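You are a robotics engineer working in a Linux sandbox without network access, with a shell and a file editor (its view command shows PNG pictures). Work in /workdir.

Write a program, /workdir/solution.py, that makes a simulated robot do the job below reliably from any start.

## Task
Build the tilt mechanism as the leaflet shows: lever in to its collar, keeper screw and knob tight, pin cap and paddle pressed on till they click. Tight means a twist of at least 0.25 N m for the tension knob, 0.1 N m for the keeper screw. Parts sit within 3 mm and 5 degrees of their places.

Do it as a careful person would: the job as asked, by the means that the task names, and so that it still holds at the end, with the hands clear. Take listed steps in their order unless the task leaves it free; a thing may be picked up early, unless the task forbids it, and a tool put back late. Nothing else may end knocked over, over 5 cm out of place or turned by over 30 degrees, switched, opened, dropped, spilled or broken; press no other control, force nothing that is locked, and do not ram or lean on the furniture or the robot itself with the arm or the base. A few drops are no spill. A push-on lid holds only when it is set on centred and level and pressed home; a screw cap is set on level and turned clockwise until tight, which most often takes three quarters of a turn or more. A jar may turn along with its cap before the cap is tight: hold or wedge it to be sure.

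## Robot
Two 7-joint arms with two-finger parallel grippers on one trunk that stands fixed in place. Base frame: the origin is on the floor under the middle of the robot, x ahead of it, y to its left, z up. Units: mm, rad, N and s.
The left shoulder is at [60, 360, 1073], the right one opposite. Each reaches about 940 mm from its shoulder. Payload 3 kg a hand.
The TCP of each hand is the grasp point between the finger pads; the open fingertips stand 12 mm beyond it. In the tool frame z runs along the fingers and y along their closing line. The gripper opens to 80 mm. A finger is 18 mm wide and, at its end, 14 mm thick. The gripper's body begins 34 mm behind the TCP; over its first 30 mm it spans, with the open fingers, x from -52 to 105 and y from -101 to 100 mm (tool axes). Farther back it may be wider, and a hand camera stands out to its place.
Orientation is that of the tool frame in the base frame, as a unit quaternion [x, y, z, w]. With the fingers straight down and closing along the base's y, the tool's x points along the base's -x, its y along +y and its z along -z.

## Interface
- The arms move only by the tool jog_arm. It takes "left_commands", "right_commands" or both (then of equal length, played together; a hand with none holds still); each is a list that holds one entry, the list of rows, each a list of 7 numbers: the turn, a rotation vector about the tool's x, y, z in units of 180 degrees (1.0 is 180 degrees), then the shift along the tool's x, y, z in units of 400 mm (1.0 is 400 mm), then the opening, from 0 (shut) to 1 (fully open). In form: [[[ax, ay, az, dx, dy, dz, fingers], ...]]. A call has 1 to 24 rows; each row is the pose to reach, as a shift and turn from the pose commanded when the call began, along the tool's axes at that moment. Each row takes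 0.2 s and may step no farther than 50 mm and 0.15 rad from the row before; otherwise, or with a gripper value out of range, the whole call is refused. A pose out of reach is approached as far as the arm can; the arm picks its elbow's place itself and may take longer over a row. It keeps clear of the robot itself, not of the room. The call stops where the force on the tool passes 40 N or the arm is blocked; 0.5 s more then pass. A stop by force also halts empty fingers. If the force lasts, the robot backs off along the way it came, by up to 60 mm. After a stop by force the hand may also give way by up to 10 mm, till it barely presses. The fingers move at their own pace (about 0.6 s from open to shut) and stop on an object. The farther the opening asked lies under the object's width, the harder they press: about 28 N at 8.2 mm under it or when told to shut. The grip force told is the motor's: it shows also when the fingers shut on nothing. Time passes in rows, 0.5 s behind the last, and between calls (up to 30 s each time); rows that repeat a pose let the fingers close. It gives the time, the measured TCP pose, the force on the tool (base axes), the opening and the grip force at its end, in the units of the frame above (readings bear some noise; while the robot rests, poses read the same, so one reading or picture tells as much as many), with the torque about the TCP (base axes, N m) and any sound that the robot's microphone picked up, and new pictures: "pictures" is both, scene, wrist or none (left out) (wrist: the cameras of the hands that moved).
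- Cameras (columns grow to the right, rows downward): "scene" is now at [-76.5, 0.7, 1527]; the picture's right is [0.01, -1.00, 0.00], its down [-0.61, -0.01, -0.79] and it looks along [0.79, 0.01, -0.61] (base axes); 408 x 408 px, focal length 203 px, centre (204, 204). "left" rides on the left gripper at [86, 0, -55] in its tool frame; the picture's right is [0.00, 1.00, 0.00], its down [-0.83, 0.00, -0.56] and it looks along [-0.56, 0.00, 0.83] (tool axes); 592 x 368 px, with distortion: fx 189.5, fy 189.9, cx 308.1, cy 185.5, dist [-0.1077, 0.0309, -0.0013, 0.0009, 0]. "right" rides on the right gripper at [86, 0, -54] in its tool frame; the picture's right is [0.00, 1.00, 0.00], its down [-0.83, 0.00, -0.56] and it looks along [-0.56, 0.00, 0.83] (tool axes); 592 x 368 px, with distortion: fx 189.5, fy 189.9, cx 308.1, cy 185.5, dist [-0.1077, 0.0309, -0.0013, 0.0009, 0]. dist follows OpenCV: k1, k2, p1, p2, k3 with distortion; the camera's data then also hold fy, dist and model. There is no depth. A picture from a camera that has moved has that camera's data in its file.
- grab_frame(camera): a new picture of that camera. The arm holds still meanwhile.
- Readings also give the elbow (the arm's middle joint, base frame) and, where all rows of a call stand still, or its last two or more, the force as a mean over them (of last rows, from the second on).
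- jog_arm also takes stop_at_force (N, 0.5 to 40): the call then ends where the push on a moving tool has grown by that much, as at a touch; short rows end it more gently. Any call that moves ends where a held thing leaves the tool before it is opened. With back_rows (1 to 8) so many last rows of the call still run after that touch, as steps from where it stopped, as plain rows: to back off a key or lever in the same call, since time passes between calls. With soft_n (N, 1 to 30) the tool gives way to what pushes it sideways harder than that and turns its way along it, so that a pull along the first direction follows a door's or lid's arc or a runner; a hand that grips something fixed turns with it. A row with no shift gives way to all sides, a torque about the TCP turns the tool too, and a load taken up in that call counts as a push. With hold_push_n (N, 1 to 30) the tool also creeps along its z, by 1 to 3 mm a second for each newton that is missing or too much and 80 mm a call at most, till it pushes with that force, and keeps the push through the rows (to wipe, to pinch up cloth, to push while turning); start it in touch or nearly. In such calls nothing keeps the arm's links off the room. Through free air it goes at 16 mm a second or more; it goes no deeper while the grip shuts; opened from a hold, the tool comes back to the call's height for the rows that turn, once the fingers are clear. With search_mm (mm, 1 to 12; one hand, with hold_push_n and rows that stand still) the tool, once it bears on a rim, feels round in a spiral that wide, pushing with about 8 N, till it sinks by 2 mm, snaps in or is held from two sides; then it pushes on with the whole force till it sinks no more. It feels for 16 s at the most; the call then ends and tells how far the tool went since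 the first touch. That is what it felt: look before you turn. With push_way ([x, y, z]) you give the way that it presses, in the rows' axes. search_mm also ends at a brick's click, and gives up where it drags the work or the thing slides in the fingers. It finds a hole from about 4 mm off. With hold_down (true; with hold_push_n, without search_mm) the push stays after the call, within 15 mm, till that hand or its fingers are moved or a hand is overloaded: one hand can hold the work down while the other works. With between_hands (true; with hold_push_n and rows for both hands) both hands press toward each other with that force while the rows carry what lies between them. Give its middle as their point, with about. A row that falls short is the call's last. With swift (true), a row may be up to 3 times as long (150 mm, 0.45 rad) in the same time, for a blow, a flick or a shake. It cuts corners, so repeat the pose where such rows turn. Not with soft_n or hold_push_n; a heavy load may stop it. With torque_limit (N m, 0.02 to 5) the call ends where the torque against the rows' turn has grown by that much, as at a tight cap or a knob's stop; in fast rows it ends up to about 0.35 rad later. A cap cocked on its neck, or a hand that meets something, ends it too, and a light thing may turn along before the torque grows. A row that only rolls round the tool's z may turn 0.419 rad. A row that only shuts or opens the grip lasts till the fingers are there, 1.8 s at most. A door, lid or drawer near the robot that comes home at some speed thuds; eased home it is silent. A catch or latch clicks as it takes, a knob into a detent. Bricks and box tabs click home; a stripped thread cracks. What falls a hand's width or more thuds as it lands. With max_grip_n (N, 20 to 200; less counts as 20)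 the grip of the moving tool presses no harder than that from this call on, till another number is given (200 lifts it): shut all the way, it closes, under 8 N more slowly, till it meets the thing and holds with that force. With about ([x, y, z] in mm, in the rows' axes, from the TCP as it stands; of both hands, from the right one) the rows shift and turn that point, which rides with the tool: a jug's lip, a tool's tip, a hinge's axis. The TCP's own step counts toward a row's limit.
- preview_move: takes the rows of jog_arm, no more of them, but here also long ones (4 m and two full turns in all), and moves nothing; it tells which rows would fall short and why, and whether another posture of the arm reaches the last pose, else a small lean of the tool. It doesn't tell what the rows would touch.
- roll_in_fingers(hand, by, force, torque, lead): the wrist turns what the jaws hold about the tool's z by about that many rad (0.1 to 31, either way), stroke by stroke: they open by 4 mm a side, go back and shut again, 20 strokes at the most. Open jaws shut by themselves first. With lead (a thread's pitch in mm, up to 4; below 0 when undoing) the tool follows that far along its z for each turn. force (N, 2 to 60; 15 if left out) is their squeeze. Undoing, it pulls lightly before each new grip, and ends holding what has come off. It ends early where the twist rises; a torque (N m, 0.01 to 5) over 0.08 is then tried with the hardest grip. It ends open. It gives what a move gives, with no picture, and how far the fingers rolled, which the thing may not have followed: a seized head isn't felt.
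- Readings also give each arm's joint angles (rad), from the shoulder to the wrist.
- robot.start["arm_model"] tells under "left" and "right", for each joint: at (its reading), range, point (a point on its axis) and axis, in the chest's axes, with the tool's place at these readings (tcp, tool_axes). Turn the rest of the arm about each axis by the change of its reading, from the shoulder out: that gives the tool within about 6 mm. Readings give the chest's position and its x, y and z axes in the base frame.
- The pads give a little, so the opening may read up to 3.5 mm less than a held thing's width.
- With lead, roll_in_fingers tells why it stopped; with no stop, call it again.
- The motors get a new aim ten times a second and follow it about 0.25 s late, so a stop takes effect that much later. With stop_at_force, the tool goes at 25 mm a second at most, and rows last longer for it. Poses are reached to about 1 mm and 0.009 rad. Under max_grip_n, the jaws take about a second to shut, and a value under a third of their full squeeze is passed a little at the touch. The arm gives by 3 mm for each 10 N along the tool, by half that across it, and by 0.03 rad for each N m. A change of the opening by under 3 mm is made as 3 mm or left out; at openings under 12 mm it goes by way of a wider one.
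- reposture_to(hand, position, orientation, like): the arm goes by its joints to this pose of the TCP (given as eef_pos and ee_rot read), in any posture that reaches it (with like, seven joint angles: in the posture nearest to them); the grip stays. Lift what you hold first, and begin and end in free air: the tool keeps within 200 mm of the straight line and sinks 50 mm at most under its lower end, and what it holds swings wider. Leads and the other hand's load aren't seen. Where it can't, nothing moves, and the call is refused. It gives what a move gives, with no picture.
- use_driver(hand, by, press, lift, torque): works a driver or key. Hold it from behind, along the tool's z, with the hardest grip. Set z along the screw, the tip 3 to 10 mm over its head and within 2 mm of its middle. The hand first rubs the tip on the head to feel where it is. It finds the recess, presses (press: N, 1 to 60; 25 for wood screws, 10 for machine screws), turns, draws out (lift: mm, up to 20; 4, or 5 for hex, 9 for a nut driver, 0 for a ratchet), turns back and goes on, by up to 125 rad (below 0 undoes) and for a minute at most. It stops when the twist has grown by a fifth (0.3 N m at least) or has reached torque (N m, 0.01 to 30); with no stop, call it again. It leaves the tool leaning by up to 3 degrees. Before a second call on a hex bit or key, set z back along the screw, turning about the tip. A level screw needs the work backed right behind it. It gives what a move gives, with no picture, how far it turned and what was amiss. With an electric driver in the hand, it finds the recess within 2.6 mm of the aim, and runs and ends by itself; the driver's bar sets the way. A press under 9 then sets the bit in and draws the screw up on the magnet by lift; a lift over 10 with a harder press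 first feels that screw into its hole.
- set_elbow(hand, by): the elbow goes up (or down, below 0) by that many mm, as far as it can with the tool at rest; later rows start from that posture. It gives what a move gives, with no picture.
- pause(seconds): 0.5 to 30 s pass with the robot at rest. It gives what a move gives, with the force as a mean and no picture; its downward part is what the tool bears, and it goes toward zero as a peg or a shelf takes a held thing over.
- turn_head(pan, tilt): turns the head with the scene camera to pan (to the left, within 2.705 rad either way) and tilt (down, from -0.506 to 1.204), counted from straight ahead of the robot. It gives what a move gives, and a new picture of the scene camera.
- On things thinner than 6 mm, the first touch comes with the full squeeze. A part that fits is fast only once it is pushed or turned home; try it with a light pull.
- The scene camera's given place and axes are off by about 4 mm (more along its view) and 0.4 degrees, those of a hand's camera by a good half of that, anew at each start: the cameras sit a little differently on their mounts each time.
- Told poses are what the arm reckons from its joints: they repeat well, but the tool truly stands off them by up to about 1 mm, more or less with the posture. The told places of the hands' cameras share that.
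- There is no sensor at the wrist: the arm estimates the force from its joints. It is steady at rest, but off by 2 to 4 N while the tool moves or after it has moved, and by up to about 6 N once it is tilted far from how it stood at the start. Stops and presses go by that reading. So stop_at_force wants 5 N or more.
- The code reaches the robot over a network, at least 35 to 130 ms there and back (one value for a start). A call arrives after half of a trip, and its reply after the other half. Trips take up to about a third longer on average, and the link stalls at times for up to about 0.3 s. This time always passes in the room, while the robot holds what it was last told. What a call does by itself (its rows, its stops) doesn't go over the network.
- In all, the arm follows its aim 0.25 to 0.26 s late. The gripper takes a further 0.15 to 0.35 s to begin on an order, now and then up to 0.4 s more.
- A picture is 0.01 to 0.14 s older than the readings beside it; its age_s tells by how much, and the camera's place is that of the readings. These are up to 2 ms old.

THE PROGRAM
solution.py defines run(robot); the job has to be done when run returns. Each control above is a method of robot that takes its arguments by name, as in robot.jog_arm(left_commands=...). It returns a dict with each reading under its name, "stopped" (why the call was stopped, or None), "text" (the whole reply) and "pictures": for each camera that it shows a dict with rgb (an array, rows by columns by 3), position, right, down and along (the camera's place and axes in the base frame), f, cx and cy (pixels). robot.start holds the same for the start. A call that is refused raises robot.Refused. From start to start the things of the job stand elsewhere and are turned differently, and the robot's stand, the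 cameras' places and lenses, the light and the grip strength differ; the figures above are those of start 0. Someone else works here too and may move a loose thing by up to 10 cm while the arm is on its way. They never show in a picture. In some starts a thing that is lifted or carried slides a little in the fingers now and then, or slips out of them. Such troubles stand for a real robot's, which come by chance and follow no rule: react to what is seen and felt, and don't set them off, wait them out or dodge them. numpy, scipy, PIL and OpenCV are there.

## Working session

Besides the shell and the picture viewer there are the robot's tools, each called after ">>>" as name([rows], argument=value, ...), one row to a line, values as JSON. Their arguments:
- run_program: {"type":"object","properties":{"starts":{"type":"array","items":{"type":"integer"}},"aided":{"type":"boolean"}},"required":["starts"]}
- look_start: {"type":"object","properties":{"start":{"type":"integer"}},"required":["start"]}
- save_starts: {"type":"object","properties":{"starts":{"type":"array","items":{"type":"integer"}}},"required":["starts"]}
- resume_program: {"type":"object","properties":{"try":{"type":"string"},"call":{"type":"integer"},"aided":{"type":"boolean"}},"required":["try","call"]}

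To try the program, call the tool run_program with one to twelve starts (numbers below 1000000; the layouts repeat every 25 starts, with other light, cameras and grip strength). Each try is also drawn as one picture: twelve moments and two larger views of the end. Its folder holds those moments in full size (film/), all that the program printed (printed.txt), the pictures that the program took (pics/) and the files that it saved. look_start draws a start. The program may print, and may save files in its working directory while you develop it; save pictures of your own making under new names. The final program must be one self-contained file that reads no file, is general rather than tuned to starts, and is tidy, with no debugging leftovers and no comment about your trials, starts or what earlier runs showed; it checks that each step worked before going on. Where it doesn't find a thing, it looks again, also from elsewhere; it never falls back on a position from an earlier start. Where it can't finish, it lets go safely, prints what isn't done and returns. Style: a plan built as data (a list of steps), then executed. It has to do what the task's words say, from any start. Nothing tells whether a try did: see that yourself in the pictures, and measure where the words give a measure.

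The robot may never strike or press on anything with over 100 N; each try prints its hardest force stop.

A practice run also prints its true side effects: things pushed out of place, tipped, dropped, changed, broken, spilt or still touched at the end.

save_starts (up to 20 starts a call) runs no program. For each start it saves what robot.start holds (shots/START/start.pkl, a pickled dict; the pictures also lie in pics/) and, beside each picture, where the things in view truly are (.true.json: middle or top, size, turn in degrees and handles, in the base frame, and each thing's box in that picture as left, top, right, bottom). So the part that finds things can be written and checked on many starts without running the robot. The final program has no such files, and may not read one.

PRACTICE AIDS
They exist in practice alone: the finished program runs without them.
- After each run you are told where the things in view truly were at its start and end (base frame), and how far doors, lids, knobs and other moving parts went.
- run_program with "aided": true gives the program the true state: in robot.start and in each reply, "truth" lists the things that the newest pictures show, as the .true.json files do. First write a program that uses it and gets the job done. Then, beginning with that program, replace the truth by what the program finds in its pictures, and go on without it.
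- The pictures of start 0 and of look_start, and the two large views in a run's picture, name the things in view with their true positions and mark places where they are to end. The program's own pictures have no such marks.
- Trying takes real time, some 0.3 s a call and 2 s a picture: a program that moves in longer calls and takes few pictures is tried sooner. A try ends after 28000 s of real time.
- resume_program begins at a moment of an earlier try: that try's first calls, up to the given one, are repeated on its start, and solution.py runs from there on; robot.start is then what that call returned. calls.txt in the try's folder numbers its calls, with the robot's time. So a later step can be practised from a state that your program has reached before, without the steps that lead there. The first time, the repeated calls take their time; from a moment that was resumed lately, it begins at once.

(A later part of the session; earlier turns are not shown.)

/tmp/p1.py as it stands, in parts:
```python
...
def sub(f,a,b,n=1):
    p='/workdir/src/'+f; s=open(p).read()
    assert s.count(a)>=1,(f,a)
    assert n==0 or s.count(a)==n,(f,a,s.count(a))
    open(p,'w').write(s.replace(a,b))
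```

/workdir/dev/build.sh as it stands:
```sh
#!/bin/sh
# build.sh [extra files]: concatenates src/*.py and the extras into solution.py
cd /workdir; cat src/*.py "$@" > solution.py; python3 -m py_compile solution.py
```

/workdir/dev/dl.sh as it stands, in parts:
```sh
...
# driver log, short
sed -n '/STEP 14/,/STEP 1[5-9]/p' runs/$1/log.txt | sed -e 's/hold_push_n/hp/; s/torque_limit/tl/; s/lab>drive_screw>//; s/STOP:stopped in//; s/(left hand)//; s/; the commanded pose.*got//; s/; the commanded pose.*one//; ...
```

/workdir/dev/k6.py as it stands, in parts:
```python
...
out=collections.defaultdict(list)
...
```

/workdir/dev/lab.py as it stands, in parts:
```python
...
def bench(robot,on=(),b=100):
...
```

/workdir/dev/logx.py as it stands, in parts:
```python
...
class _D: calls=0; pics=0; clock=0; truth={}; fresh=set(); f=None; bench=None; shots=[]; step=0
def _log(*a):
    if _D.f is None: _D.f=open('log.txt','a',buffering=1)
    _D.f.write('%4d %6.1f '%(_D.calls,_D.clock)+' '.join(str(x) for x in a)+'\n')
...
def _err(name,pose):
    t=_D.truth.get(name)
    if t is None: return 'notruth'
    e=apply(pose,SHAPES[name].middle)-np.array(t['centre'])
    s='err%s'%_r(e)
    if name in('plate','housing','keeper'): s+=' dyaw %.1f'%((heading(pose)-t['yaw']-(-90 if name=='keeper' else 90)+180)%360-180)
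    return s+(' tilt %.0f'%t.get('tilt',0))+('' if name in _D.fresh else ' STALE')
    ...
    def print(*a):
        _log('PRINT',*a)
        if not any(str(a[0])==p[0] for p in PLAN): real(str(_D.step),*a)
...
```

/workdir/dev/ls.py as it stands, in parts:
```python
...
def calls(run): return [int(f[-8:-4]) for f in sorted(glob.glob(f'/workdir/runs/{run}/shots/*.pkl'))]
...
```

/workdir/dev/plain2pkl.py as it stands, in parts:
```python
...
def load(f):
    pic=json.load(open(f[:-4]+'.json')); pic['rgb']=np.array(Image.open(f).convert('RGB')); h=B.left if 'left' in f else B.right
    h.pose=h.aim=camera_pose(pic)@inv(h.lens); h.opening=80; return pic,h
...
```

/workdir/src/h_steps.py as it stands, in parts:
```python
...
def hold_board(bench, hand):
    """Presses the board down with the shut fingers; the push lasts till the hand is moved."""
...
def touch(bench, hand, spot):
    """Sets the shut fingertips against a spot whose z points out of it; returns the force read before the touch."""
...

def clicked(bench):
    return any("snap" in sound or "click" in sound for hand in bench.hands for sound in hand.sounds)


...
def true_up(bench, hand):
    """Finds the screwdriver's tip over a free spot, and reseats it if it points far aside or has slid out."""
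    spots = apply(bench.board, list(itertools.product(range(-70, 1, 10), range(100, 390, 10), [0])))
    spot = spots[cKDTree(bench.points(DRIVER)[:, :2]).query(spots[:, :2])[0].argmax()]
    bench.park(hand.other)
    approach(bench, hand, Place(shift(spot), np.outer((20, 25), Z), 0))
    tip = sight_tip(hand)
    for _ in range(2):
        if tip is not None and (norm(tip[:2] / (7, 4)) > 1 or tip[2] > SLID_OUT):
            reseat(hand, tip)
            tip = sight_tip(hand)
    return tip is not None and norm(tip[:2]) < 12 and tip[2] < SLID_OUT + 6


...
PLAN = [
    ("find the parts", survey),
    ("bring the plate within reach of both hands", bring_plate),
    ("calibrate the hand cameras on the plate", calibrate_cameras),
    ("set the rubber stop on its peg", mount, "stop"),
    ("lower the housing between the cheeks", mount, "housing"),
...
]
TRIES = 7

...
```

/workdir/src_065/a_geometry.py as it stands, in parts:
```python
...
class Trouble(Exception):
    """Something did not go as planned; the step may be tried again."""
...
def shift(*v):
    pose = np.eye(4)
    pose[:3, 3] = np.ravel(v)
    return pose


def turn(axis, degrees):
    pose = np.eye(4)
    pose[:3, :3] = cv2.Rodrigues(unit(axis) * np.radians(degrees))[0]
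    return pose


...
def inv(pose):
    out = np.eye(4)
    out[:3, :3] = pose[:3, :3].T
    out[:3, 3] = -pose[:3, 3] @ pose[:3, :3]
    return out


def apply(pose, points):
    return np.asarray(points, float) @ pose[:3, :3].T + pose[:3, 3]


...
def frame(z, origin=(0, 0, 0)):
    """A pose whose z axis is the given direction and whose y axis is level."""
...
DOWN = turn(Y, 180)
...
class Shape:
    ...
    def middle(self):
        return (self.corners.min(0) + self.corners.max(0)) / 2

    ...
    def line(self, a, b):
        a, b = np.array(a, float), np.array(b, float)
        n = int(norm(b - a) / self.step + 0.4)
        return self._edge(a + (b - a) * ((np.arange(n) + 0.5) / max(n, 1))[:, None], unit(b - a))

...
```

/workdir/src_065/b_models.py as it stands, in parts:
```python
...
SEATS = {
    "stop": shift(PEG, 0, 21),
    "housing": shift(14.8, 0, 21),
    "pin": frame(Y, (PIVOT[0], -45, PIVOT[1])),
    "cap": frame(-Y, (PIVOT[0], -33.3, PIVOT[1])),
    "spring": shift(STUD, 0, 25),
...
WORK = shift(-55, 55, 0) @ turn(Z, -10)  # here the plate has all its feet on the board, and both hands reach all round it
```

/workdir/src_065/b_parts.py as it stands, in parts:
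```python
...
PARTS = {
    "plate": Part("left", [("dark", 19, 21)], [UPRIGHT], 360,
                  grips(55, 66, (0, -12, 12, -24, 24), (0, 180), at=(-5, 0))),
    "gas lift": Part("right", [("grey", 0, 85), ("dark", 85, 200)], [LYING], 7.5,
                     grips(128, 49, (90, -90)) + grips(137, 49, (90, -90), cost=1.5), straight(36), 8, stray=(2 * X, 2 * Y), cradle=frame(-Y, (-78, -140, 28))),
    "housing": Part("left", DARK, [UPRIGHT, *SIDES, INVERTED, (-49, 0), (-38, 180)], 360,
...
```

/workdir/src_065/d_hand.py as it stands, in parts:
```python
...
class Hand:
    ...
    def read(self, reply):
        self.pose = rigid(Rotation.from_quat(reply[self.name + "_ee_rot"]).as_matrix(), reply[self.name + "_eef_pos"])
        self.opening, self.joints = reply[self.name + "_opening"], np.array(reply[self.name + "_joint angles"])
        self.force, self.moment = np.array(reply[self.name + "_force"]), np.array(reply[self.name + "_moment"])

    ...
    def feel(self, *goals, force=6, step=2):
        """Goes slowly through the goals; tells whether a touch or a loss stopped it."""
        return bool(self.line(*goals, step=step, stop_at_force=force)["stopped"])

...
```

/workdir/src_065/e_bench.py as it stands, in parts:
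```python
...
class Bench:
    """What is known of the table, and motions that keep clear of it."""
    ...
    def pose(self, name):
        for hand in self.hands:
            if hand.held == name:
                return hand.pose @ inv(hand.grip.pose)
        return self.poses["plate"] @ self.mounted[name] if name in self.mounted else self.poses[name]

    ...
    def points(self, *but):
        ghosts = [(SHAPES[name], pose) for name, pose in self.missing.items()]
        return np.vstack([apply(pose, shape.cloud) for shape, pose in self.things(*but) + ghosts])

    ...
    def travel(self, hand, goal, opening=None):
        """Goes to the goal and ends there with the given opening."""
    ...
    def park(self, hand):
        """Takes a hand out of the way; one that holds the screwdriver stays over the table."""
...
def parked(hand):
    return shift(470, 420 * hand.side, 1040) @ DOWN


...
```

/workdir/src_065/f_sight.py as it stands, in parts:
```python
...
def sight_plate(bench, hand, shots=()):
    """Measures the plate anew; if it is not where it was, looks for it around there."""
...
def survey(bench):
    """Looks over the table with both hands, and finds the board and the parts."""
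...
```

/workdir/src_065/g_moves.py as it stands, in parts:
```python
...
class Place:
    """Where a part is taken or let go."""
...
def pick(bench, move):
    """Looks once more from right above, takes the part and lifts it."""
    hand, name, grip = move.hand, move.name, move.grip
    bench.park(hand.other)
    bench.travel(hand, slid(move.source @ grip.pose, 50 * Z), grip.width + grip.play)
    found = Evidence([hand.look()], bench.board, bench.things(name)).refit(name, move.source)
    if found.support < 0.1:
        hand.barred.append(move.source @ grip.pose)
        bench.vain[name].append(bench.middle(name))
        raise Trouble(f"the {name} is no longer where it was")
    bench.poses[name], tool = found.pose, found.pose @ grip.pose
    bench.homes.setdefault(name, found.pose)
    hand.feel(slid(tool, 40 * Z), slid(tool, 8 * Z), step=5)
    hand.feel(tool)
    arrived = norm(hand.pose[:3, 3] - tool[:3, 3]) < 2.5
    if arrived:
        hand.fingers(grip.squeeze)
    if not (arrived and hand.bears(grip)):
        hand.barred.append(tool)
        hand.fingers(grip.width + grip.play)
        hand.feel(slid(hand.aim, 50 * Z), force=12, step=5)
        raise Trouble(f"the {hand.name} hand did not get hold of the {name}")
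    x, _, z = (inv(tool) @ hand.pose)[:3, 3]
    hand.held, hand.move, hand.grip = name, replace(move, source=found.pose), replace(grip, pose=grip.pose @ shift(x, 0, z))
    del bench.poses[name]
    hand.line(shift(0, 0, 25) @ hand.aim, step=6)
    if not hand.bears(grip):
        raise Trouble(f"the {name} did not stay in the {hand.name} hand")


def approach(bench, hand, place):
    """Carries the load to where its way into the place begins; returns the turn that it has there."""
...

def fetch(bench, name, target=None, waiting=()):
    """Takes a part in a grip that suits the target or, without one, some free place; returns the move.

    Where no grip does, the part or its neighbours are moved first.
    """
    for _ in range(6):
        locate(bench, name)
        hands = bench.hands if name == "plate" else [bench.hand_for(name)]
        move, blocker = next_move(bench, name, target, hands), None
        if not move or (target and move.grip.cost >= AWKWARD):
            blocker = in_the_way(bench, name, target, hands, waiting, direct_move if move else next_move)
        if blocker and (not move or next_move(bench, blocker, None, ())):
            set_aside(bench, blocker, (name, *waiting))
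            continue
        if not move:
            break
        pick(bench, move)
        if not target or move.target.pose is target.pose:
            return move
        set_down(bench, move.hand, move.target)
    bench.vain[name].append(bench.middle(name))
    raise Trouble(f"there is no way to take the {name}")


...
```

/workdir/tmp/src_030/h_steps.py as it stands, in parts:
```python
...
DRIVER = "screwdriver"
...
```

```bash
cd /workdir
python3 - <<'E'
exec(open('/tmp/p1.py').read())
sub('h_steps.py','''def clicked(bench):
''','''def shove_plate(bench, hand, distance):
    """Pushes the plate along the board by its cheek, away from the hand's own side."""
    away = -hand.side * Y
    bench.park(hand)
    hold_board(bench, hand.other)
    touch(bench, hand, bench.poses["plate"] @ frame(-away, (-20, 33 * hand.side, 45)))
    hand.feel(shift((distance + 3) * away) @ hand.aim, force=30, step=3)
    hand.feel(shift(-18 * away) @ hand.aim, force=15, step=5)
    hand.other.line(shift(0, 0, 30) @ hand.other.aim, step=6)
    bench.poses["plate"] = shift(distance * away) @ bench.poses["plate"]
    sight_plate(bench, hand)


def part_from_plate(bench, name):
    """Makes room for a finger behind a part that lies against the plate's side: pushes it off with the plate, and the plate back."""
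    hand = bench.left if bench.middle(name)[1] > bench.poses["plate"][1, 3] else bench.right
    shove_plate(bench, hand.other, 25)
    shove_plate(bench, hand, hand.side * (bench.poses["plate"] - bench.board @ WORK)[1, 3])


def clicked(bench):
''')
sub('g_moves.py','''    bench.vain[name].append(bench.middle(name))
    raise Trouble(f"there is no way to take the {name}")
''','''    if beside_plate(bench, name):
        part_from_plate(bench, name)
        raise Trouble(f"the {name} lay against the plate")
    bench.vain[name].append(bench.middle(name))
    raise Trouble(f"there is no way to take the {name}")
''')
sub('g_moves.py','''def fetch(bench, name, target=None, waiting=()):
''','''def beside_plate(bench, name):
    """Whether a part lies along one of the long sides of the plate on which the work has begun."""
    if not bench.mounted:
        return False
    x, y, _ = np.abs(apply(inv(bench.poses["plate"]), bench.middle(name)))
    return x < 135 and 88 < y < 118


def fetch(bench, name, target=None, waiting=()):
''')
sub('g_moves.py','''        hand.barred.append(tool)
''','''        hand.barred.append(tool)
        bench.vain[name].append(bench.middle(name))
''')
sub('h_steps.py','''    """Finds the screwdriver's tip over a free spot, and reseats it if it points far aside or has slid out."""
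    spots = apply(bench.board, list(itertools.product(range(-70, 1, 10), range(100, 390, 10), [0])))
    spot = spots[cKDTree(bench.points(DRIVER)[:, :2]).query(spots[:, :2])[0].argmax()]
    bench.park(hand.other)
    approach(bench, hand, Place(shift(spot), np.outer((20, 25), Z), 0))
''','''    """Finds the screwdriver's tip over a free spot, and reseats it if it points far aside or has slid out.

    The fingers close across the table, so that a screwdriver that slips out topples along it and not over its edge.
    """
    spots = apply(bench.board, list(itertools.product(range(-70, 1, 10), range(200, 391, 10), [0])))
    room = cKDTree(bench.points(DRIVER)[:, :2]).query(spots[:, :2])[0]
    spot = spots[(np.minimum(room, 70) + 0.1 * (spots[:, 0] + spots[:, 1])).argmax()]
    bench.park(hand.other)
    bench.travel(hand, shift(spot + (hand.grip.pose[2, 3] + 25) * Z) @ turn(Z, -90) @ DOWN)
''')
sub('h_steps.py','TRIES = 7','TRIES = 9')
E
python3 - <<'E'
import glob
fs=sorted(int(f.split('/')[-1].split('_')[0]) for f in glob.glob('/workdir/runs/065_start151/pics/*t.png'))[2:]
g=[l.split()[:2] for l in open('/workdir/runs/065_start151/calls.txt') if 'grab_frame' in l]
print(len(fs),len(g),[(a,b) for a,b in zip(fs,g) if 138<a<170])
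E
export OMP_NUM_THREADS=1; sh dev/dryall.sh 0 1 4 16 | cut -c1-200
```

```text
105 105 [(140, ['115', '208.9']), (144, ['118', '214.1']), (155, ['128', '231.7']), (158, ['131', '235.3']), (161, ['133', '238.9']), (163, ['135', '242.4']), (165, ['137', '245.5']), (167, ['139', '248.4'])]
0 sim 1297 pics 124 cpu 44 housing:l g11 c2.7 | screw:r g999 c6.1
1 sim 1261 pics 124 cpu 43  | screw:r g999 c5.9
4 sim 1326 pics 130 cpu 51 stop:l g3 c2.5 | screw:r g1 c6.7
16 sim 1222 pics 115 cpu 39 
```

>>> save_starts(starts=[151])

```text
shots/151: start.pkl, pics/000_scene.true.json, pics/000_right.true.json, pics/000_left.true.json
```

```bash
cd /workdir && cat > dev/lab151.py <<'E'


# ================================================================ DEV: resume 065_start151 after the pin's slip
_binit3=Bench.__init__
def _binit4(B,robot):
    cur=dict(robot.start); robot.start.update(pickle.load(open('/workdir/shots/151/start.pkl','rb'))); _binit3(B,robot)
    for h in B.hands: h.read(cur); h.aim=h.pose; h.asked=min(h.opening,80)
    B.left.line(shift(0,0,80)@B.left.aim); B.left.line(parked(B.left))
Bench.__init__=_binit4
def _survey(B):
    keep={n:PARTS.pop(n) for n in('stop','housing')}
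    survey(B); PARTS.update(keep); B.mounted={n:SEATS[n] for n in keep}
    _log('SURVEYED',{n:_err(n,p) for n,p in B.poses.items() if n in PARTS})
PLAN[0]=('find the parts',_survey)
PLAN[1]=('skip',lambda b:None)
E
sh dev/build.sh dev/logx.py dev/lab151.py; sed -n 125,129p runs/065_start151/calls.txt
```

```text
125 225.7 s jog_arm
126 229.8 s jog_arm
127 231.6 s jog_arm
128 231.7 s grab_frame
129 234.3 s jog_arm
```

>>> resume_program(try="065_start151", call=127, aided=true)

```text
start 151: the program ran to its end; ended at 1536 s after 637 calls; force stops 0; side effects: none; picture: runs/067_start151/film.png
truly, at the start (base frame, mm): mechanism plate middle [787.0, 156.0, 790.0], turned -91.0 degrees; rubber stop middle [672.0, 409.0, 756.0], turned 87.0 degrees; rocker housing middle [745.0, 308.0, 787.0], turned -94.0 degrees; pivot pin middle [628.0, 440.0, 763.0], turned 179.0 degrees; tension spring middle [833.0, 404.0, 769.0], turned -6.0 degrees; spring sleeve middle [731.0, 504.0, 767.0], turned -91.0 degrees; spring washer middle [757.0, 442.0, 758.0], turned -91.0 degrees; height lever middle [614.0, -71.0, 763.0], turned 179.0 degrees; lever keeper middle [735.0, -237.0, 769.0], turned -179.0 degrees; short gas lift middle [674.0, -122.0, 777.0], turned -1.0 degrees; pin cap middle [697.0, -251.0, 757.0], turned -127.0 degrees; tension knob middle [573.0, 552.0, 765.0], turned -74.0 degrees; keeper screw middle [664.0, -312.0, 753.0], turned 12.0 degrees; height paddle middle [755.0, -132.0, 757.0], turned 93.0 degrees; mechanism parts board middle [756.0, 117.0, 757.0], turned -91.0 degrees; cross screwdriver middle [827.0, -135.0, 764.0], turned -91.0 degrees
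truly, at the end (base frame, mm): mechanism plate middle [702.0, 173.0, 790.0], turned -101.0 degrees; rocker housing middle [717.0, 170.0, 808.0], turned -101.0 degrees; tension spring middle [833.0, 404.0, 769.0], turned -6.0 degrees; spring sleeve middle [731.0, 504.0, 767.0], turned -91.0 degrees; spring washer middle [757.0, 442.0, 758.0], turned -91.0 degrees; height lever middle [614.0, -71.0, 763.0], turned 179.0 degrees; lever keeper middle [735.0, -237.0, 769.0], turned -179.0 degrees; short gas lift middle [674.0, -122.0, 777.0], turned -1.0 degrees; pin cap middle [697.0, -251.0, 757.0], turned -127.0 degrees; tension knob middle [573.0, 552.0, 765.0], turned -74.0 degrees; height paddle middle [755.0, -132.0, 757.0], turned 88.0 degrees
3   trouble: the stop is not in its seat
3   trouble: the stop is not to be found
3   trouble: the stop is not to be found
3   trouble: the stop is not to be found
3   trouble: the stop is not to be found
3   trouble: the stop is not to be found
3   trouble: the stop is not to be found
3   trouble: the stop is not to be found
3   trouble: the stop is not to be found
18 Not done: set the rubber stop on its peg; lower the housing between the cheeks; push the pivot pin through; press the pin cap on; set the spring over the stud; set the sleeve over the spring; lay the washer on the spring; screw the tension knob on tight; push the lever in to its collar; set the keeper over the lever; set the keeper screw in its hole; tighten the keeper screw; put the screwdriver back; press the paddle on; stand the gas lift in the socket; take the hands away
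```

```bash
cd /workdir && echo "PLAN[3]=PLAN[4]=PLAN[1]" >> dev/lab151.py && sh dev/build.sh dev/logx.py dev/lab151.py && grep SURVEYED runs/067_start151/log.txt | cut -c1-900
```

```text
  37  303.3 SURVEYED {'plate': 'err[0.5, -1.3, 0.0] dyaw -0.1 tilt 0', 'gas lift': 'err[-0.6, -0.3, 0.2] tilt 90', 'screwdriver': 'err[-0.9, 0.9, -5.2] tilt 0 STALE', 'paddle': 'err[-1.3, 0.3, -0.3] tilt 90', 'lever': 'err[-1.8, -0.7, 1.5] tilt 90', 'washer': 'err[0.5, -1.2, 0.2] tilt 0 STALE', 'cap': 'err[-1.2, -0.1, 0.4] tilt 0', 'keeper': 'err[-1.2, 0.2, 0.1] dyaw -0.6 tilt 0', 'sleeve': 'err[0.7, -0.3, 0.5] tilt 0', 'spring': 'err[-0.1, -1.0, -0.4] tilt 0', 'knob': 'err[0.9, 0.4, 0.4] tilt 22', 'screw': 'err[-1.6, 0.0, 0.2] tilt 76', 'pin': 'err[134.0, 303.6, -4.3] tilt 93'}
```

>>> resume_program(try="065_start151", call=127, aided=true)

```text
start 151: the program ran to its end; ended at 2251 s after 838 calls; force stops 0; side effects: none; picture: runs/068_start151/film.png
truly, at the start (base frame, mm): mechanism plate middle [787.0, 156.0, 790.0], turned -91.0 degrees; rubber stop middle [672.0, 409.0, 756.0], turned 87.0 degrees; rocker housing middle [745.0, 308.0, 787.0], turned -94.0 degrees; pivot pin middle [628.0, 440.0, 763.0], turned 179.0 degrees; tension spring middle [833.0, 404.0, 769.0], turned -6.0 degrees; spring sleeve middle [731.0, 504.0, 767.0], turned -91.0 degrees; spring washer middle [757.0, 442.0, 758.0], turned -91.0 degrees; height lever middle [614.0, -71.0, 763.0], turned 179.0 degrees; lever keeper middle [735.0, -237.0, 769.0], turned -179.0 degrees; short gas lift middle [674.0, -122.0, 777.0], turned -1.0 degrees; pin cap middle [697.0, -251.0, 757.0], turned -127.0 degrees; tension knob middle [573.0, 552.0, 765.0], turned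 -74.0 degrees; keeper screw middle [664.0, -312.0, 753.0], turned 12.0 degrees; height paddle middle [755.0, -132.0, 757.0], turned 93.0 degrees; mechanism parts board middle [756.0, 117.0, 757.0], turned -91.0 degrees; cross screwdriver middle [827.0, -135.0, 764.0], turned -91.0 degrees
truly, at the end (base frame, mm): mechanism plate middle [703.0, 178.0, 790.0], turned -102.0 degrees; rocker housing middle [718.0, 176.0, 808.0], turned -102.0 degrees; tension spring middle [767.0, 165.0, 794.0], turned -43.0 degrees; spring sleeve middle [768.0, 165.0, 792.0], turned -17.0 degrees; spring washer middle [766.0, 165.0, 816.0], turned -118.0 degrees; height lever middle [644.0, 121.0, 799.0], turned -8.0 degrees; lever keeper middle [636.0, 146.0, 808.0], turned -103.0 degrees; short gas lift middle [684.0, 183.0, 921.0], turned 5.0 degrees; pin cap middle [701.0, 136.0, 791.0], turned -12.0 degrees; tension knob middle [767.0, 164.0, 840.0], turned 89.0 degrees; keeper screw middle [621.0, 150.0, 804.0], turned 147.0 degrees; height paddle middle [617.0, -3.0, 797.0], turned 154.0 degrees
5   trouble: there is no way to take the pin
5   trouble: there is no way to take the pin
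5   trouble: the pin lay against the plate
5   trouble: the pin does not go in
10   trouble: the left hand did not get through: stopped in row 4 (left hand): the held thing left the tool; the commanded pose is now the measured one
12   trouble: the right hand did not get through: stopped in row 5 (right hand): the held thing left the tool; the commanded pose is now the measured one
15   trouble: the right hand did not get through: stopped in row 3 (right hand): the held thing left the tool; the commanded pose is now the measured one
18 The tilt mechanism is built.
```

```bash
cd /workdir && L=runs/068_start151/log.txt; grep -nE "CONFIRM pin|SEARCH pin|PICK pin|TROUBLE|INSERTED pin|SEAT pin|LOAD pin|TIP|STROKE" $L | cut -c1-170 | head -70; echo; grep -E "shove_plate" $L | sed -E 's/ q \[[^]]*\]//; s/STOP:stopped in/STOP/; s/\(.*hand\).*(feel|shove_plate)$/\1/' | cut -c1-175
```

```text
32:  22  258.1   SEARCH pin 0.27 err[121.6, 150.2, 0.3] tilt 93 | 0.13 err[-153.1, 279.6, -11.9] tilt 93 | 0.09 err[-152.4, 304.9, -8.7] tilt 93 cpu 0.8
40:  22  258.1   SEARCH pin 0.05 err[-198.8, -602.0, -8.8] tilt 93 | 0.02 err[-199.1, -551.8, -8.8] tilt 93 | 0.01 err[-109.3, 177.6, 8.1] tilt 93 cpu 1.0
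45:  26  281.6   SEARCH pin 0.15 err[86.7, 307.7, 0.0] tilt 93 | 0.14 err[111.6, 306.1, -2.0] tilt 93 | 0.12 err[144.8, 304.8, -8.4] tilt 93 cpu 0.5
50:  30  290.7   SEARCH pin 0.27 err[79.1, 305.2, -5.9] tilt 93 STALE | 0.20 err[188.1, 308.8, -8.7] tilt 93 STALE | 0.18 err[140.3, 304.3, -8.7] tilt 93 STALE cpu 0.4
56:  34  297.2   SEARCH pin 0.18 err[162.5, 316.7, -8.9] tilt 93 | 0.15 err[141.7, 314.1, -8.9] tilt 93 | 0.09 err[99.6, 322.9, -8.0] tilt 93 cpu 0.3
60:  36  303.9   SEARCH pin 0.12 err[141.8, 313.5, -8.8] tilt 93 STALE | 0.07 err[170.2, 317.9, -8.9] tilt 93 STALE | 0.07 err[102.9, 321.0, -8.5] tilt 93 STALE cpu 0.4
62:  36  303.9   CONFIRM pin True sup 0.22 err[137.7, 303.2, -3.8] tilt 93 STALE z [1.0, -0.02, 0.0]
102:  59  360.0   SEARCH pin 0.11 err[132.9, 320.6, -8.8] tilt 93 | 0.08 err[98.4, 323.6, -8.5] tilt 93 | 0.07 err[171.9, 323.9, -10.0] tilt 93 cpu 0.2
106:  61  366.4   SEARCH pin 0.13 err[165.7, 317.1, -8.8] tilt 93 STALE | 0.10 err[133.4, 315.6, -8.8] tilt 93 STALE | 0.06 err[102.0, 322.0, -8.4] tilt 93 STALE cpu 0.3
108:  61  366.4   CONFIRM pin True sup 0.21 err[140.3, 305.3, -5.8] tilt 93 STALE z [1.0, 0.05, -0.07]
109:  61  366.4 TROUBLE there is no way to take the pin mount>bring>fetch
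123:  68  388.0   SEARCH pin 0.14 err[141.5, 314.8, -8.9] tilt 93 STALE | 0.08 err[99.6, 322.3, -6.9] tilt 93 STALE | 0.08 err[174.0, 322.9, -8.5] tilt 93 STALE cpu 0.2
127:  70  394.1   SEARCH pin 0.15 err[141.4, 315.0, -8.9] tilt 93 STALE | 0.09 err[102.8, 321.4, -8.6] tilt 93 STALE | 0.07 err[171.9, 323.1, -8.7] tilt 93 STALE cpu 0.3
129:  70  394.1   CONFIRM pin False sup 0.20  z 
137:  77  408.4   SEARCH pin 0.24 err[178.4, 318.5, -8.8] tilt 93 STALE | 0.17 err[146.8, 311.0, -8.9] tilt 93 STALE | 0.11 err[115.2, 296.2, 1.9] tilt 93 STALE cpu 0.4
143:  81  415.0   SEARCH pin 0.25 err[153.5, 310.1, -9.0] tilt 93 STALE | 0.17 err[120.3, 310.7, -9.0] tilt 93 STALE | 0.17 err[187.0, 319.6, -8.8] tilt 93 STALE cpu 0.3
147:  83  423.9   SEARCH pin 0.19 err[173.4, 321.2, -10.3] tilt 93 STALE | 0.11 err[134.1, 314.3, -8.8] tilt 93 STALE | 0.08 err[102.2, 322.8, -7.4] tilt 93 STALE cpu 0.4
149:  83  423.9   CONFIRM pin True sup 0.24 err[151.1, 303.7, -3.7] tilt 93 STALE z [-1.0, 0.02, -0.0]
150:  83  423.9 TROUBLE there is no way to take the pin mount>bring>fetch
163:  90  447.3   SEARCH pin 0.25 err[177.6, 318.3, -8.8] tilt 93 STALE | 0.21 err[149.0, 317.2, -8.6] tilt 93 STALE | 0.15 err[113.2, 310.5, -9.0] tilt 93 STALE cpu 0.3
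168:  94  455.0   SEARCH pin 0.28 err[78.3, 305.5, -5.8] tilt 93 | 0.18 err[188.7, 313.5, -8.7] tilt 93 | 0.14 err[147.6, 312.7, -8.6] tilt 93 cpu 0.3
175:  99  464.2   SEARCH pin 0.22 err[152.3, 310.5, -8.9] tilt 93 STALE | 0.14 err[105.8, 321.3, -7.4] tilt 93 STALE | 0.08 err[80.1, 301.2, -7.4] tilt 93 STALE cpu 0.3
179: 101  472.9   SEARCH pin 0.18 err[178.4, 322.0, -9.2] tilt 93 STALE | 0.14 err[147.1, 322.3, -8.8] tilt 93 STALE | 0.10 err[105.9, 321.6, -7.6] tilt 93 STALE cpu 0.4
181: 101  472.9   CONFIRM pin False sup 0.21  z 
189: 108  489.5   SEARCH pin 0.06 err[81.9, 411.5, -8.7] tilt 93 | 0.02 err[72.5, 476.3, -8.9] tilt 93 | 0.00 err[-108.6, 175.4, 8.0] tilt 93 cpu 0.3
195: 113  499.6   SEARCH pin 0.18 err[5.2, 1.1, 0.2] tilt 93 | 0.07 err[-23.6, 9.3, 0.2] tilt 93 | 0.05 err[46.9, -11.7, 0.3] tilt 93 cpu 0.3
200: 117  508.0   SEARCH pin 0.17 err[-150.4, 255.6, -2.1] tilt 93 | 0.10 err[-151.2, 214.5, -2.9] tilt 93 | 0.03 err[-135.2, 242.3, 0.1] tilt 93 cpu 0.5
205: 121  515.2   SEARCH pin 0.17 err[-159.1, 316.2, -8.7] tilt 93 STALE | 0.06 err[-108.9, 171.7, 8.1] tilt 93 STALE | 0.04 err[-128.4, 318.0, -8.8] tilt 93 STALE cpu 0.
210: 125  523.5   SEARCH pin 0.32 err[-24.2, 4.6, -0.1] tilt 93 | 0.29 err[14.6, -2.0, 0.3] tilt 93 | 0.08 err[-153.0, 130.1, -1.6] tilt 93 cpu 0.3
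218: 131  536.5   SEARCH pin 0.24 err[0.2, -2.3, 0.1] tilt 93 | 0.11 err[48.3, -8.9, 0.2] tilt 93 | 0.05 err[-109.5, 178.7, 8.1] tilt 93 cpu 0.2
222: 133  547.5   SEARCH pin 0.23 err[0.4, -1.1, 0.2] tilt 93 | 0.11 err[36.0, -3.1, -0.0] tilt 93 | 0.05 err[60.0, -13.9, 0.3] tilt 93 cpu 0.3
224: 133  547.5   CONFIRM pin True sup 0.26 err[1.3, -1.2, 0.1] tilt 93 z [0.98, -0.19, 0.05]
280: 178  675.0 TROUBLE the pin lay against the plate mount>bring>fetch
294: 185  685.7   SEARCH pin 0.27 err[-0.7, 1.4, 0.3] tilt 93 | 0.15 err[-22.8, -3.7, 0.2] tilt 93 | 0.12 err[31.2, 3.1, 0.2] tilt 93 cpu 0.2
299: 188  695.3   SEARCH pin 0.29 err[0.8, 0.9, -0.1] tilt 93 | 0.15 err[-33.3, -4.4, 0.1] tilt 93 | 0.12 err[33.1, -2.2, 0.2] tilt 93 cpu 0.4
301: 188  695.3   CONFIRM pin True sup 0.35 err[0.9, -0.3, 0.1] tilt 93 z [1.0, 0.06, 0.05]
302: 188  695.3   PICK pin left grip 177 w 16 lean 9 cost 10.6 to [661.6, 399.7, 752.8]
319: 199  719.9   LOAD pin moved [-0.2, -0.0, 0.4] err[-0.3, 0.4, 0.5] tilt 93
329: 207  733.6   SEARCH pin 0.21 err[-0.3, -1.2, 0.1] tilt 93 | 0.12 err[-24.2, 13.6, 0.2] tilt 93 | 0.12 err[35.7, -16.5, 0.2] tilt 93 cpu 0.3
333: 209  738.1   SEARCH pin 0.31 err[1.4, 2.6, 0.0] tilt 93 | 0.15 err[21.8, -14.4, 0.5] tilt 93 | 0.12 err[-24.4, 13.3, 0.1] tilt 93 cpu 0.4
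335: 209  738.1   CONFIRM pin True sup 0.57 err[-0.3, 0.3, 0.2] tilt 93 z [0.87, -0.5, 0.05]
336: 209  738.1   PICK pin left grip 2 w 16 lean 17 cost 3.1 to [699.0, 127.7, 792.1]
353: 220  759.3   LOAD pin moved [0.3, -0.3, -0.0] err[0.6, -0.1, 3.0] tilt 92
381: 246  799.1 TROUBLE the pin does not go in mount>insert>insert
382: 246  799.1   INSERTED pin False in seat frame [5.3, -0.3, 89.6]
395: 251  807.6   LOAD pin moved [1.3, -0.6, -3.6] err[0.2, -0.7, 0.3] tilt 97
422: 266  835.9   SEARCH pin 0.18 err[1.1, -0.4, 0.2] tilt 93 | 0.00 err[-72.2, 59.6, 8.0] tilt 93 cpu 0.3
426: 268  840.0   SEARCH pin 0.33 err[1.8, 2.5, 0.2] tilt 93 | 0.16 err[23.4, -15.3, 0.4] tilt 93 | 0.13 err[-21.5, 11.8, 0.1] tilt 93 cpu 0.4
428: 268  840.0   CONFIRM pin True sup 0.56 err[0.3, 0.2, 0.2] tilt 93 z [0.87, -0.49, 0.05]
429: 268  840.0   PICK pin left grip 2 w 16 lean 17 cost 3.0 to [700.2, 133.9, 792.1]
448: 281  862.7   LOAD pin moved [0.1, 0.4, 0.0] err[1.5, -0.5, 0.4] tilt 90
453: 284  874.6   INSERTED pin True in seat frame [0.4, 0.1, 0.7]
462: 289  885.9   SEAT pin True true-in-plate [5.9, 1.2, 42.0] want [5.8, 0.8, 43.0]
732: 462 1257.3 TROUBLE the left hand did not get through: stopped in row 4 (left hand): the held thing left the tool; the commanded pose is now the measured one screw_on
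853: 534 1555.6 TROUBLE the right hand did not get through: stopped in row 5 (right hand): the held thing left the tool; the commanded pose is now the measured one mount>
994: 626 1743.5   TIP [-1.8, 0.5, 178.7] op 29.1
1008: 637 1778.7   STROKE height 3.5 False stray [0.1, -0.4] screw [620.0, 150.0, 810.0] -99.0 op 29.1
1020: 646 1804.8   STROKE height 2.6 False stray [-0.9, -0.5] screw [620.0, 150.0, 809.0] -14.0 op 29.1
1032: 655 1831.6   STROKE height 1.6 False stray [-0.8, -0.5] screw [620.0, 150.0, 808.0] 74.0 op 29.1
1046: 666 1864.1   STROKE height 1.0 False stray [-0.8, -0.4] screw [620.0, 150.0, 807.0] 162.0 op 29.1
1060: 677 1891.7   STROKE height 0.4 False stray [-0.6, -0.5] screw [620.0, 150.0, 807.0] -109.0 op 29.1
1074: 688 1919.3   STROKE height 2.4 False stray [-1.1, -0.5] screw [620.0, 150.0, 806.0] -20.0 op 28.8
1080: 693 1931.2   TIP [-3.8, 0.2, 181.4] op 28.8
1097: 707 1967.7   STROKE height -1.3 False stray [-1.4, -0.3] screw [621.0, 150.0, 805.0] 75.0 op 28.8
1109: 716 1992.3   STROKE height -2.0 False stray [-0.7, -0.2] screw [621.0, 150.0, 804.0] 164.0 op 28.8
1121: 725 2006.3   STROKE height -1.9 True stray [-0.4, -0.0] screw [621.0, 150.0, 804.0] 147.0 op 28.8
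1140: 738 2035.6 TROUBLE the right hand did not get through: stopped in row 3 (right hand): the held thing left the tool; the commanded pose is now the measured one retur

 134  564.6 l jog_ {left: 3} p [745.1, 298.3, 829.7] z [-0.06, -0.37, -0.93] F [-0.6, -0.9, 1.6] op 0.0   ount>bring>fetch>part_from_plate>shove_plate>hold_board>travel>finger
 135  570.0 l jog_ {left: 23} p [691.6, 377.0, 849.8] z [-0.0, -0.0, -1.0] F [0.3, -1.5, 1.0] op 0.0   mount>bring>fetch>part_from_plate>shove_plate>hold_board>travel>follow
 136  571.1 l jog_ {left: 1, saf: np.float64(12.279296681774795)} p [691.4, 376.9, 836.4] z [-0.0, -0.0, -1.0] F [1.1, -2.2, 2.0] op 0.0   mount>bring>fetch>part_from_plate>sh
 137  576.5 l jog_ {left: 24, saf: 6} p [691.8, 377.6, 766.4] z [-0.0, -0.0, -1.0] F [0.3, 1.1, 1.3] op 0.0   mount>bring>fetch>part_from_plate>shove_plate>hold_board>feel
 138  578.0 l jog_ {left: 3, saf: 6} p [691.0, 377.8, 761.5] z [-0.0, -0.0, -1.0] F [0.6, 1.7, 2.4] op 0.0 STOP row 3 feel
 139  579.7 l jog_ {left: 6, hold_push_n: 20, hold_down: True} p [691.1, 377.8, 761.4] z [0.0, 0.0, -1.0] F [-7.3, 1.9, 19.1] M 0.11 op 0.0   mount>bring>fetch>part_from_plate
 140  581.6 r jog_ {right: 3} p [469.8, -420.4, 1040.4] z [-0.0, -0.0, -1.0] F [-0.3, -0.2, 0.8] op 0.0   mount>bring>fetch>part_from_plate>shove_plate>touch>travel>fingers
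 141  586.8 r jog_ {right: 19} p [649.7, 57.6, 867.3] z [0.15, 0.82, -0.56] F [-2.5, -4.4, -0.7] op 0.0   mount>bring>fetch>part_from_plate>shove_plate>touch>travel>follow
 142  592.0 r jog_ {right: 5, saf: np.float64(14.576171136844543)} p [668.1, 108.0, 790.1] z [0.16, 0.87, -0.47] F [-2.1, -4.4, 0.3] op 0.0   mount>bring>fetch>part_from_plate
 143  593.4 r jog_ {right: 4, saf: 6} p [671.5, 123.8, 790.7] z [0.16, 0.87, -0.47] F [-3.6, -4.3, -0.1] op 0.0   mount>bring>fetch>part_from_plate>shove_plate>touch>feel
 144  596.1 r jog_ {right: 12, saf: 5} p [673.3, 129.2, 790.0] z [0.16, 0.87, -0.47] F [-2.6, -4.1, -0.3] op 0.0 STOP row 11 feel
 145  598.7 r jog_ {right: 10, saf: 30} p [675.1, 149.5, 788.9] z [0.17, 0.86, -0.48] F [-5.9, -18.3, -0.2] op 0.0   mount>bring>fetch>part_from_plate>shove_plate>feel
 146  600.3 r jog_ {right: 4, saf: 15} p [673.1, 140.0, 790.5] z [0.16, 0.87, -0.47] F [-3.4, -3.8, 0.1] op 0.0   mount>bring>fetch>part_from_plate>shove_plate>feel
 147  601.9 l jog_ {left: 5} p [690.7, 376.9, 782.6] z [0.0, -0.0, -1.0] F [0.7, 1.1, 0.7] op 0.0   mount>bring>fetch>part_from_plate>shove_plate
 148  606.1 l jog_ {left: 14} p [471.2, 418.3, 1040.7] z [-0.0, -0.0, -1.0] F [1.6, 1.1, 1.2] op 0.0   g>fetch>part_from_plate>shove_plate>sight_plate>views>view>park>follow
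 149  608.6 r jog_ {right: 7, saf: np.float64(14.009185936428654)} p [667.6, 132.3, 819.4] z [0.17, 0.76, -0.63] F [-2.0, -2.9, 0.8] op 0.0   fetch>part_from_plate>shove_plate
 150  609.6 r jog_ {right: 1} p [667.9, 132.9, 826.8] z [0.18, 0.74, -0.65] F [-1.4, -2.7, 0.1] op 0.0   fetch>part_from_plate>shove_plate>sight_plate>views>view>travel>follow
 151  611.5 r jog_ {right: 3, saf: np.float64(13.13011736765841)} p [665.5, 130.0, 840.3] z [0.18, 0.68, -0.71] F [-2.1, -2.5, 0.7] op 0.0   fetch>part_from_plate>shove_plate>
 152  615.1 r jog_ {right: 15} p [653.2, 112.6, 903.8] z [0.18, 0.33, -0.93] F [-0.6, -1.1, 0.6] op 0.0   fetch>part_from_plate>shove_plate>sight_plate>views>view>travel>follo
 153  616.9 r jog_ {right: 3} p [653.3, 113.6, 904.4] z [0.18, 0.32, -0.93] F [-1.1, -1.0, 0.5] op 79.5   etch>part_from_plate>shove_plate>sight_plate>views>view>travel>finger
 154  616.9 r LOOK mount>bring>fetch>part_from_plate>shove_plate>sight_plate>views>view
 155  620.0 r jog_ {right: 10} p [628.4, 198.1, 920.4] z [0.19, -0.0, -0.98] F [-0.4, -0.1, 1.4] op 79.5   fetch>part_from_plate>shove_plate>sight_plate>views>view>travel>foll
 156  620.0 r LOOK mount>bring>fetch>part_from_plate>shove_plate>sight_plate>views>view
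 157  624.2 r jog_ {right: 16} p [719.9, 101.9, 904.3] z [-0.07, 0.37, -0.93] F [0.0, -1.5, -0.2] op 79.5   fetch>part_from_plate>shove_plate>sight_plate>views>view>travel>fol
 158  624.2 r LOOK mount>bring>fetch>part_from_plate>shove_plate>sight_plate>views>view
 159  628.7 r jog_ {right: 3} p [719.8, 101.3, 903.7] z [-0.07, 0.37, -0.93] F [-0.2, -2.0, 0.7] op 0.0   ount>bring>fetch>part_from_plate>shove_plate>hold_board>travel>finger
 160  632.6 r jog_ {right: 16} p [595.7, -316.1, 850.9] z [0.0, -0.0, -1.0] F [-0.5, 0.2, 2.0] op 0.0   mount>bring>fetch>part_from_plate>shove_plate>hold_board>travel>follow
 161  633.7 r jog_ {right: 1, saf: np.float64(12.44986206240456)} p [596.9, -316.1, 835.2] z [-0.0, -0.0, -1.0] F [0.4, -0.6, 1.7] op 0.0   mount>bring>fetch>part_from_plate>s
 162  639.1 r jog_ {right: 24, saf: 6} p [597.5, -316.1, 763.8] z [-0.0, -0.0, -1.0] F [1.1, 0.4, 1.8] op 0.0   mount>bring>fetch>part_from_plate>shove_plate>hold_board>feel
 163  640.4 r jog_ {right: 2, saf: 6} p [597.2, -316.3, 761.4] z [-0.0, -0.0, -1.0] F [0.9, 0.6, 2.0] op 0.0 STOP row 2 feel
 164  642.1 r jog_ {right: 6, hold_push_n: 20, hold_down: True} p [597.2, -316.3, 761.3] z [0.0, 0.0, -1.0] F [-6.4, -0.8, 21.6] M 0.22 op 0.0   mount>bring>fetch>part_from_pl
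 165  646.1 l jog_ {left: 16} p [676.2, 280.8, 871.4] z [-0.18, -0.8, -0.57] F [-1.6, -0.8, 2.4] op 0.0   mount>bring>fetch>part_from_plate>shove_plate>touch>travel>follow
 166  650.5 l jog_ {left: 5, saf: np.float64(13.095328136593407)} p [701.4, 262.8, 791.5] z [-0.2, -0.86, -0.47] F [1.1, -1.0, 1.3] op 0.0   mount>bring>fetch>part_from_plate>
 167  652.1 l jog_ {left: 5, saf: 6} p [697.7, 247.4, 791.8] z [-0.2, -0.86, -0.47] F [0.1, -0.6, 1.7] op 0.0   mount>bring>fetch>part_from_plate>shove_plate>touch>feel
 168  654.4 l jog_ {left: 13, saf: 5} p [697.0, 243.4, 792.5] z [-0.19, -0.86, -0.47] F [-1.3, 0.0, 1.3] op 0.0 STOP row 8 feel
 169  656.5 l jog_ {left: 8, saf: 30} p [699.4, 228.9, 792.3] z [-0.18, -0.86, -0.47] F [3.0, 12.6, 2.0] op 0.0   mount>bring>fetch>part_from_plate>shove_plate>feel
 170  657.9 l jog_ {left: 4, saf: 15} p [697.8, 238.2, 792.1] z [-0.19, -0.86, -0.47] F [0.1, -2.1, 1.2] op 0.0   mount>bring>fetch>part_from_plate>shove_plate>feel
 171  659.5 r jog_ {right: 5} p [597.0, -316.0, 783.7] z [-0.0, -0.0, -1.0] F [0.9, 0.2, 0.4] op 0.0   mount>bring>fetch>part_from_plate>shove_plate
 172  660.8 r jog_ {right: 1, saf: np.float64(11.703491293478463)} p [597.1, -316.1, 800.3] z [-0.0, -0.0, -1.0] F [-0.2, 0.0, 0.8] op 0.0   g>fetch>part_from_plate>shove_plat
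 173  663.8 r jog_ {right: 12} p [470.3, -420.7, 1039.4] z [0.0, -0.0, -1.0] F [0.8, 1.4, 0.4] op 0.0   g>fetch>part_from_plate>shove_plate>sight_plate>views>view>park>follow
 174  665.5 r repo {hand: right, position: [470.0, -420.0, 1040.0], like: [-0.14619592285073194, -0.3672542288392626, 0.001135339146081534, 2.5427364189634853, 0.0005594578339
 175  667.9 l jog_ {left: 2, saf: np.float64(12.669760461862719)} p [697.4, 238.2, 830.7] z [-0.19, -0.86, -0.47] F [-0.8, -2.6, -0.2] op 0.0   fetch>part_from_plate>shove_pla
 176  672.5 l jog_ {left: 19} p [657.3, 171.9, 932.3] z [0.0, -0.01, -1.0] F [0.1, -0.4, -0.6] op 0.0   fetch>part_from_plate>shove_plate>sight_plate>views>view>travel>follow
 177  675.0 l jog_ {left: 3} p [656.5, 171.9, 932.2] z [0.0, -0.01, -1.0] F [0.5, -1.8, 1.5] op 80.1   etch>part_from_plate>shove_plate>sight_plate>views>view>travel>fingers
 178  675.0 l LOOK mount>bring>fetch>part_from_plate>shove_plate>sight_plate>views>view
```

```bash
cd /workdir; ls; cat dev/build.sh; wc -l src/*.py; diff -r src src_065 | head -200
```

```text
__pycache__
dev
pics
runs
shots
solution.py
src
src_064
src_064pre
src_065
start0
tmp
#!/bin/sh
# build.sh [extra files]: concatenates src/*.py and the extras into solution.py
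cd /workdir; cat src/*.py "$@" > solution.py; python3 -m py_compile solution.py
   256 src/a_geometry.py
   122 src/b_models.py
   156 src/b_parts.py
   184 src/c_camera.py
   309 src/c_camera2.py
   228 src/d_hand.py
   185 src/e_bench.py
   253 src/f_sight.py
   283 src/g_moves.py
   540 src/h_steps.py
  2516 total
diff -r src/g_moves.py src_065/g_moves.py
179d178
<         bench.vain[name].append(bench.middle(name))
246,253d244
< def beside_plate(bench, name):
<     """Whether a part lies along one of the long sides of the plate on which the work has begun."""
<     if not bench.mounted:
<         return False
<     x, y, _ = np.abs(apply(inv(bench.poses["plate"]), bench.middle(name)))
<     return x < 135 and 88 < y < 118
< 
< 
274,276d264
<     if beside_plate(bench, name):
<         part_from_plate(bench, name)
<         raise Trouble(f"the {name} lay against the plate")
diff -r src/h_steps.py src_065/h_steps.py
150,169d149
< def shove_plate(bench, hand, distance):
<     """Pushes the plate along the board by its cheek, away from the hand's own side."""
<     away = -hand.side * Y
<     bench.park(hand)
<     hold_board(bench, hand.other)
<     touch(bench, hand, bench.poses["plate"] @ frame(-away, (-20, 33 * hand.side, 45)))
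<     hand.feel(shift((distance + 3) * away) @ hand.aim, force=30, step=3)
<     hand.feel(shift(-18 * away) @ hand.aim, force=15, step=5)
<     hand.other.line(shift(0, 0, 30) @ hand.other.aim, step=6)
<     bench.poses["plate"] = shift(distance * away) @ bench.poses["plate"]
<     sight_plate(bench, hand)
< 
< 
< def part_from_plate(bench, name):
<     """Makes room for a finger behind a part that lies against the plate's side: pushes it off with the plate, and the plate back."""
<     hand = bench.left if bench.middle(name)[1] > bench.poses["plate"][1, 3] else bench.right
<     shove_plate(bench, hand.other, 25)
<     shove_plate(bench, hand, hand.side * (bench.poses["plate"] - bench.board @ WORK)[1, 3])
< 
< 
309,315c289,291
<     """Finds the screwdriver's tip over a free spot, and reseats it if it points far aside or has slid out.
< 
<     The fingers close across the table, so that a screwdriver that slips out topples along it and not over its edge.
<     """
<     spots = apply(bench.board, list(itertools.product(range(-70, 1, 10), range(200, 391, 10), [0])))
<     room = cKDTree(bench.points(DRIVER)[:, :2]).query(spots[:, :2])[0]
<     spot = spots[(np.minimum(room, 70) + 0.1 * (spots[:, 0] + spots[:, 1])).argmax()]
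---
>     """Finds the screwdriver's tip over a free spot, and reseats it if it points far aside or has slid out."""
>     spots = apply(bench.board, list(itertools.product(range(-70, 1, 10), range(100, 390, 10), [0])))
>     spot = spots[cKDTree(bench.points(DRIVER)[:, :2]).query(spots[:, :2])[0].argmax()]
317c293
<     bench.travel(hand, shift(spot + (hand.grip.pose[2, 3] + 25) * Z) @ turn(Z, -90) @ DOWN)
---
>     approach(bench, hand, Place(shift(spot), np.outer((20, 25), Z), 0))
469c445
< TRIES = 9
---
> TRIES = 7
```

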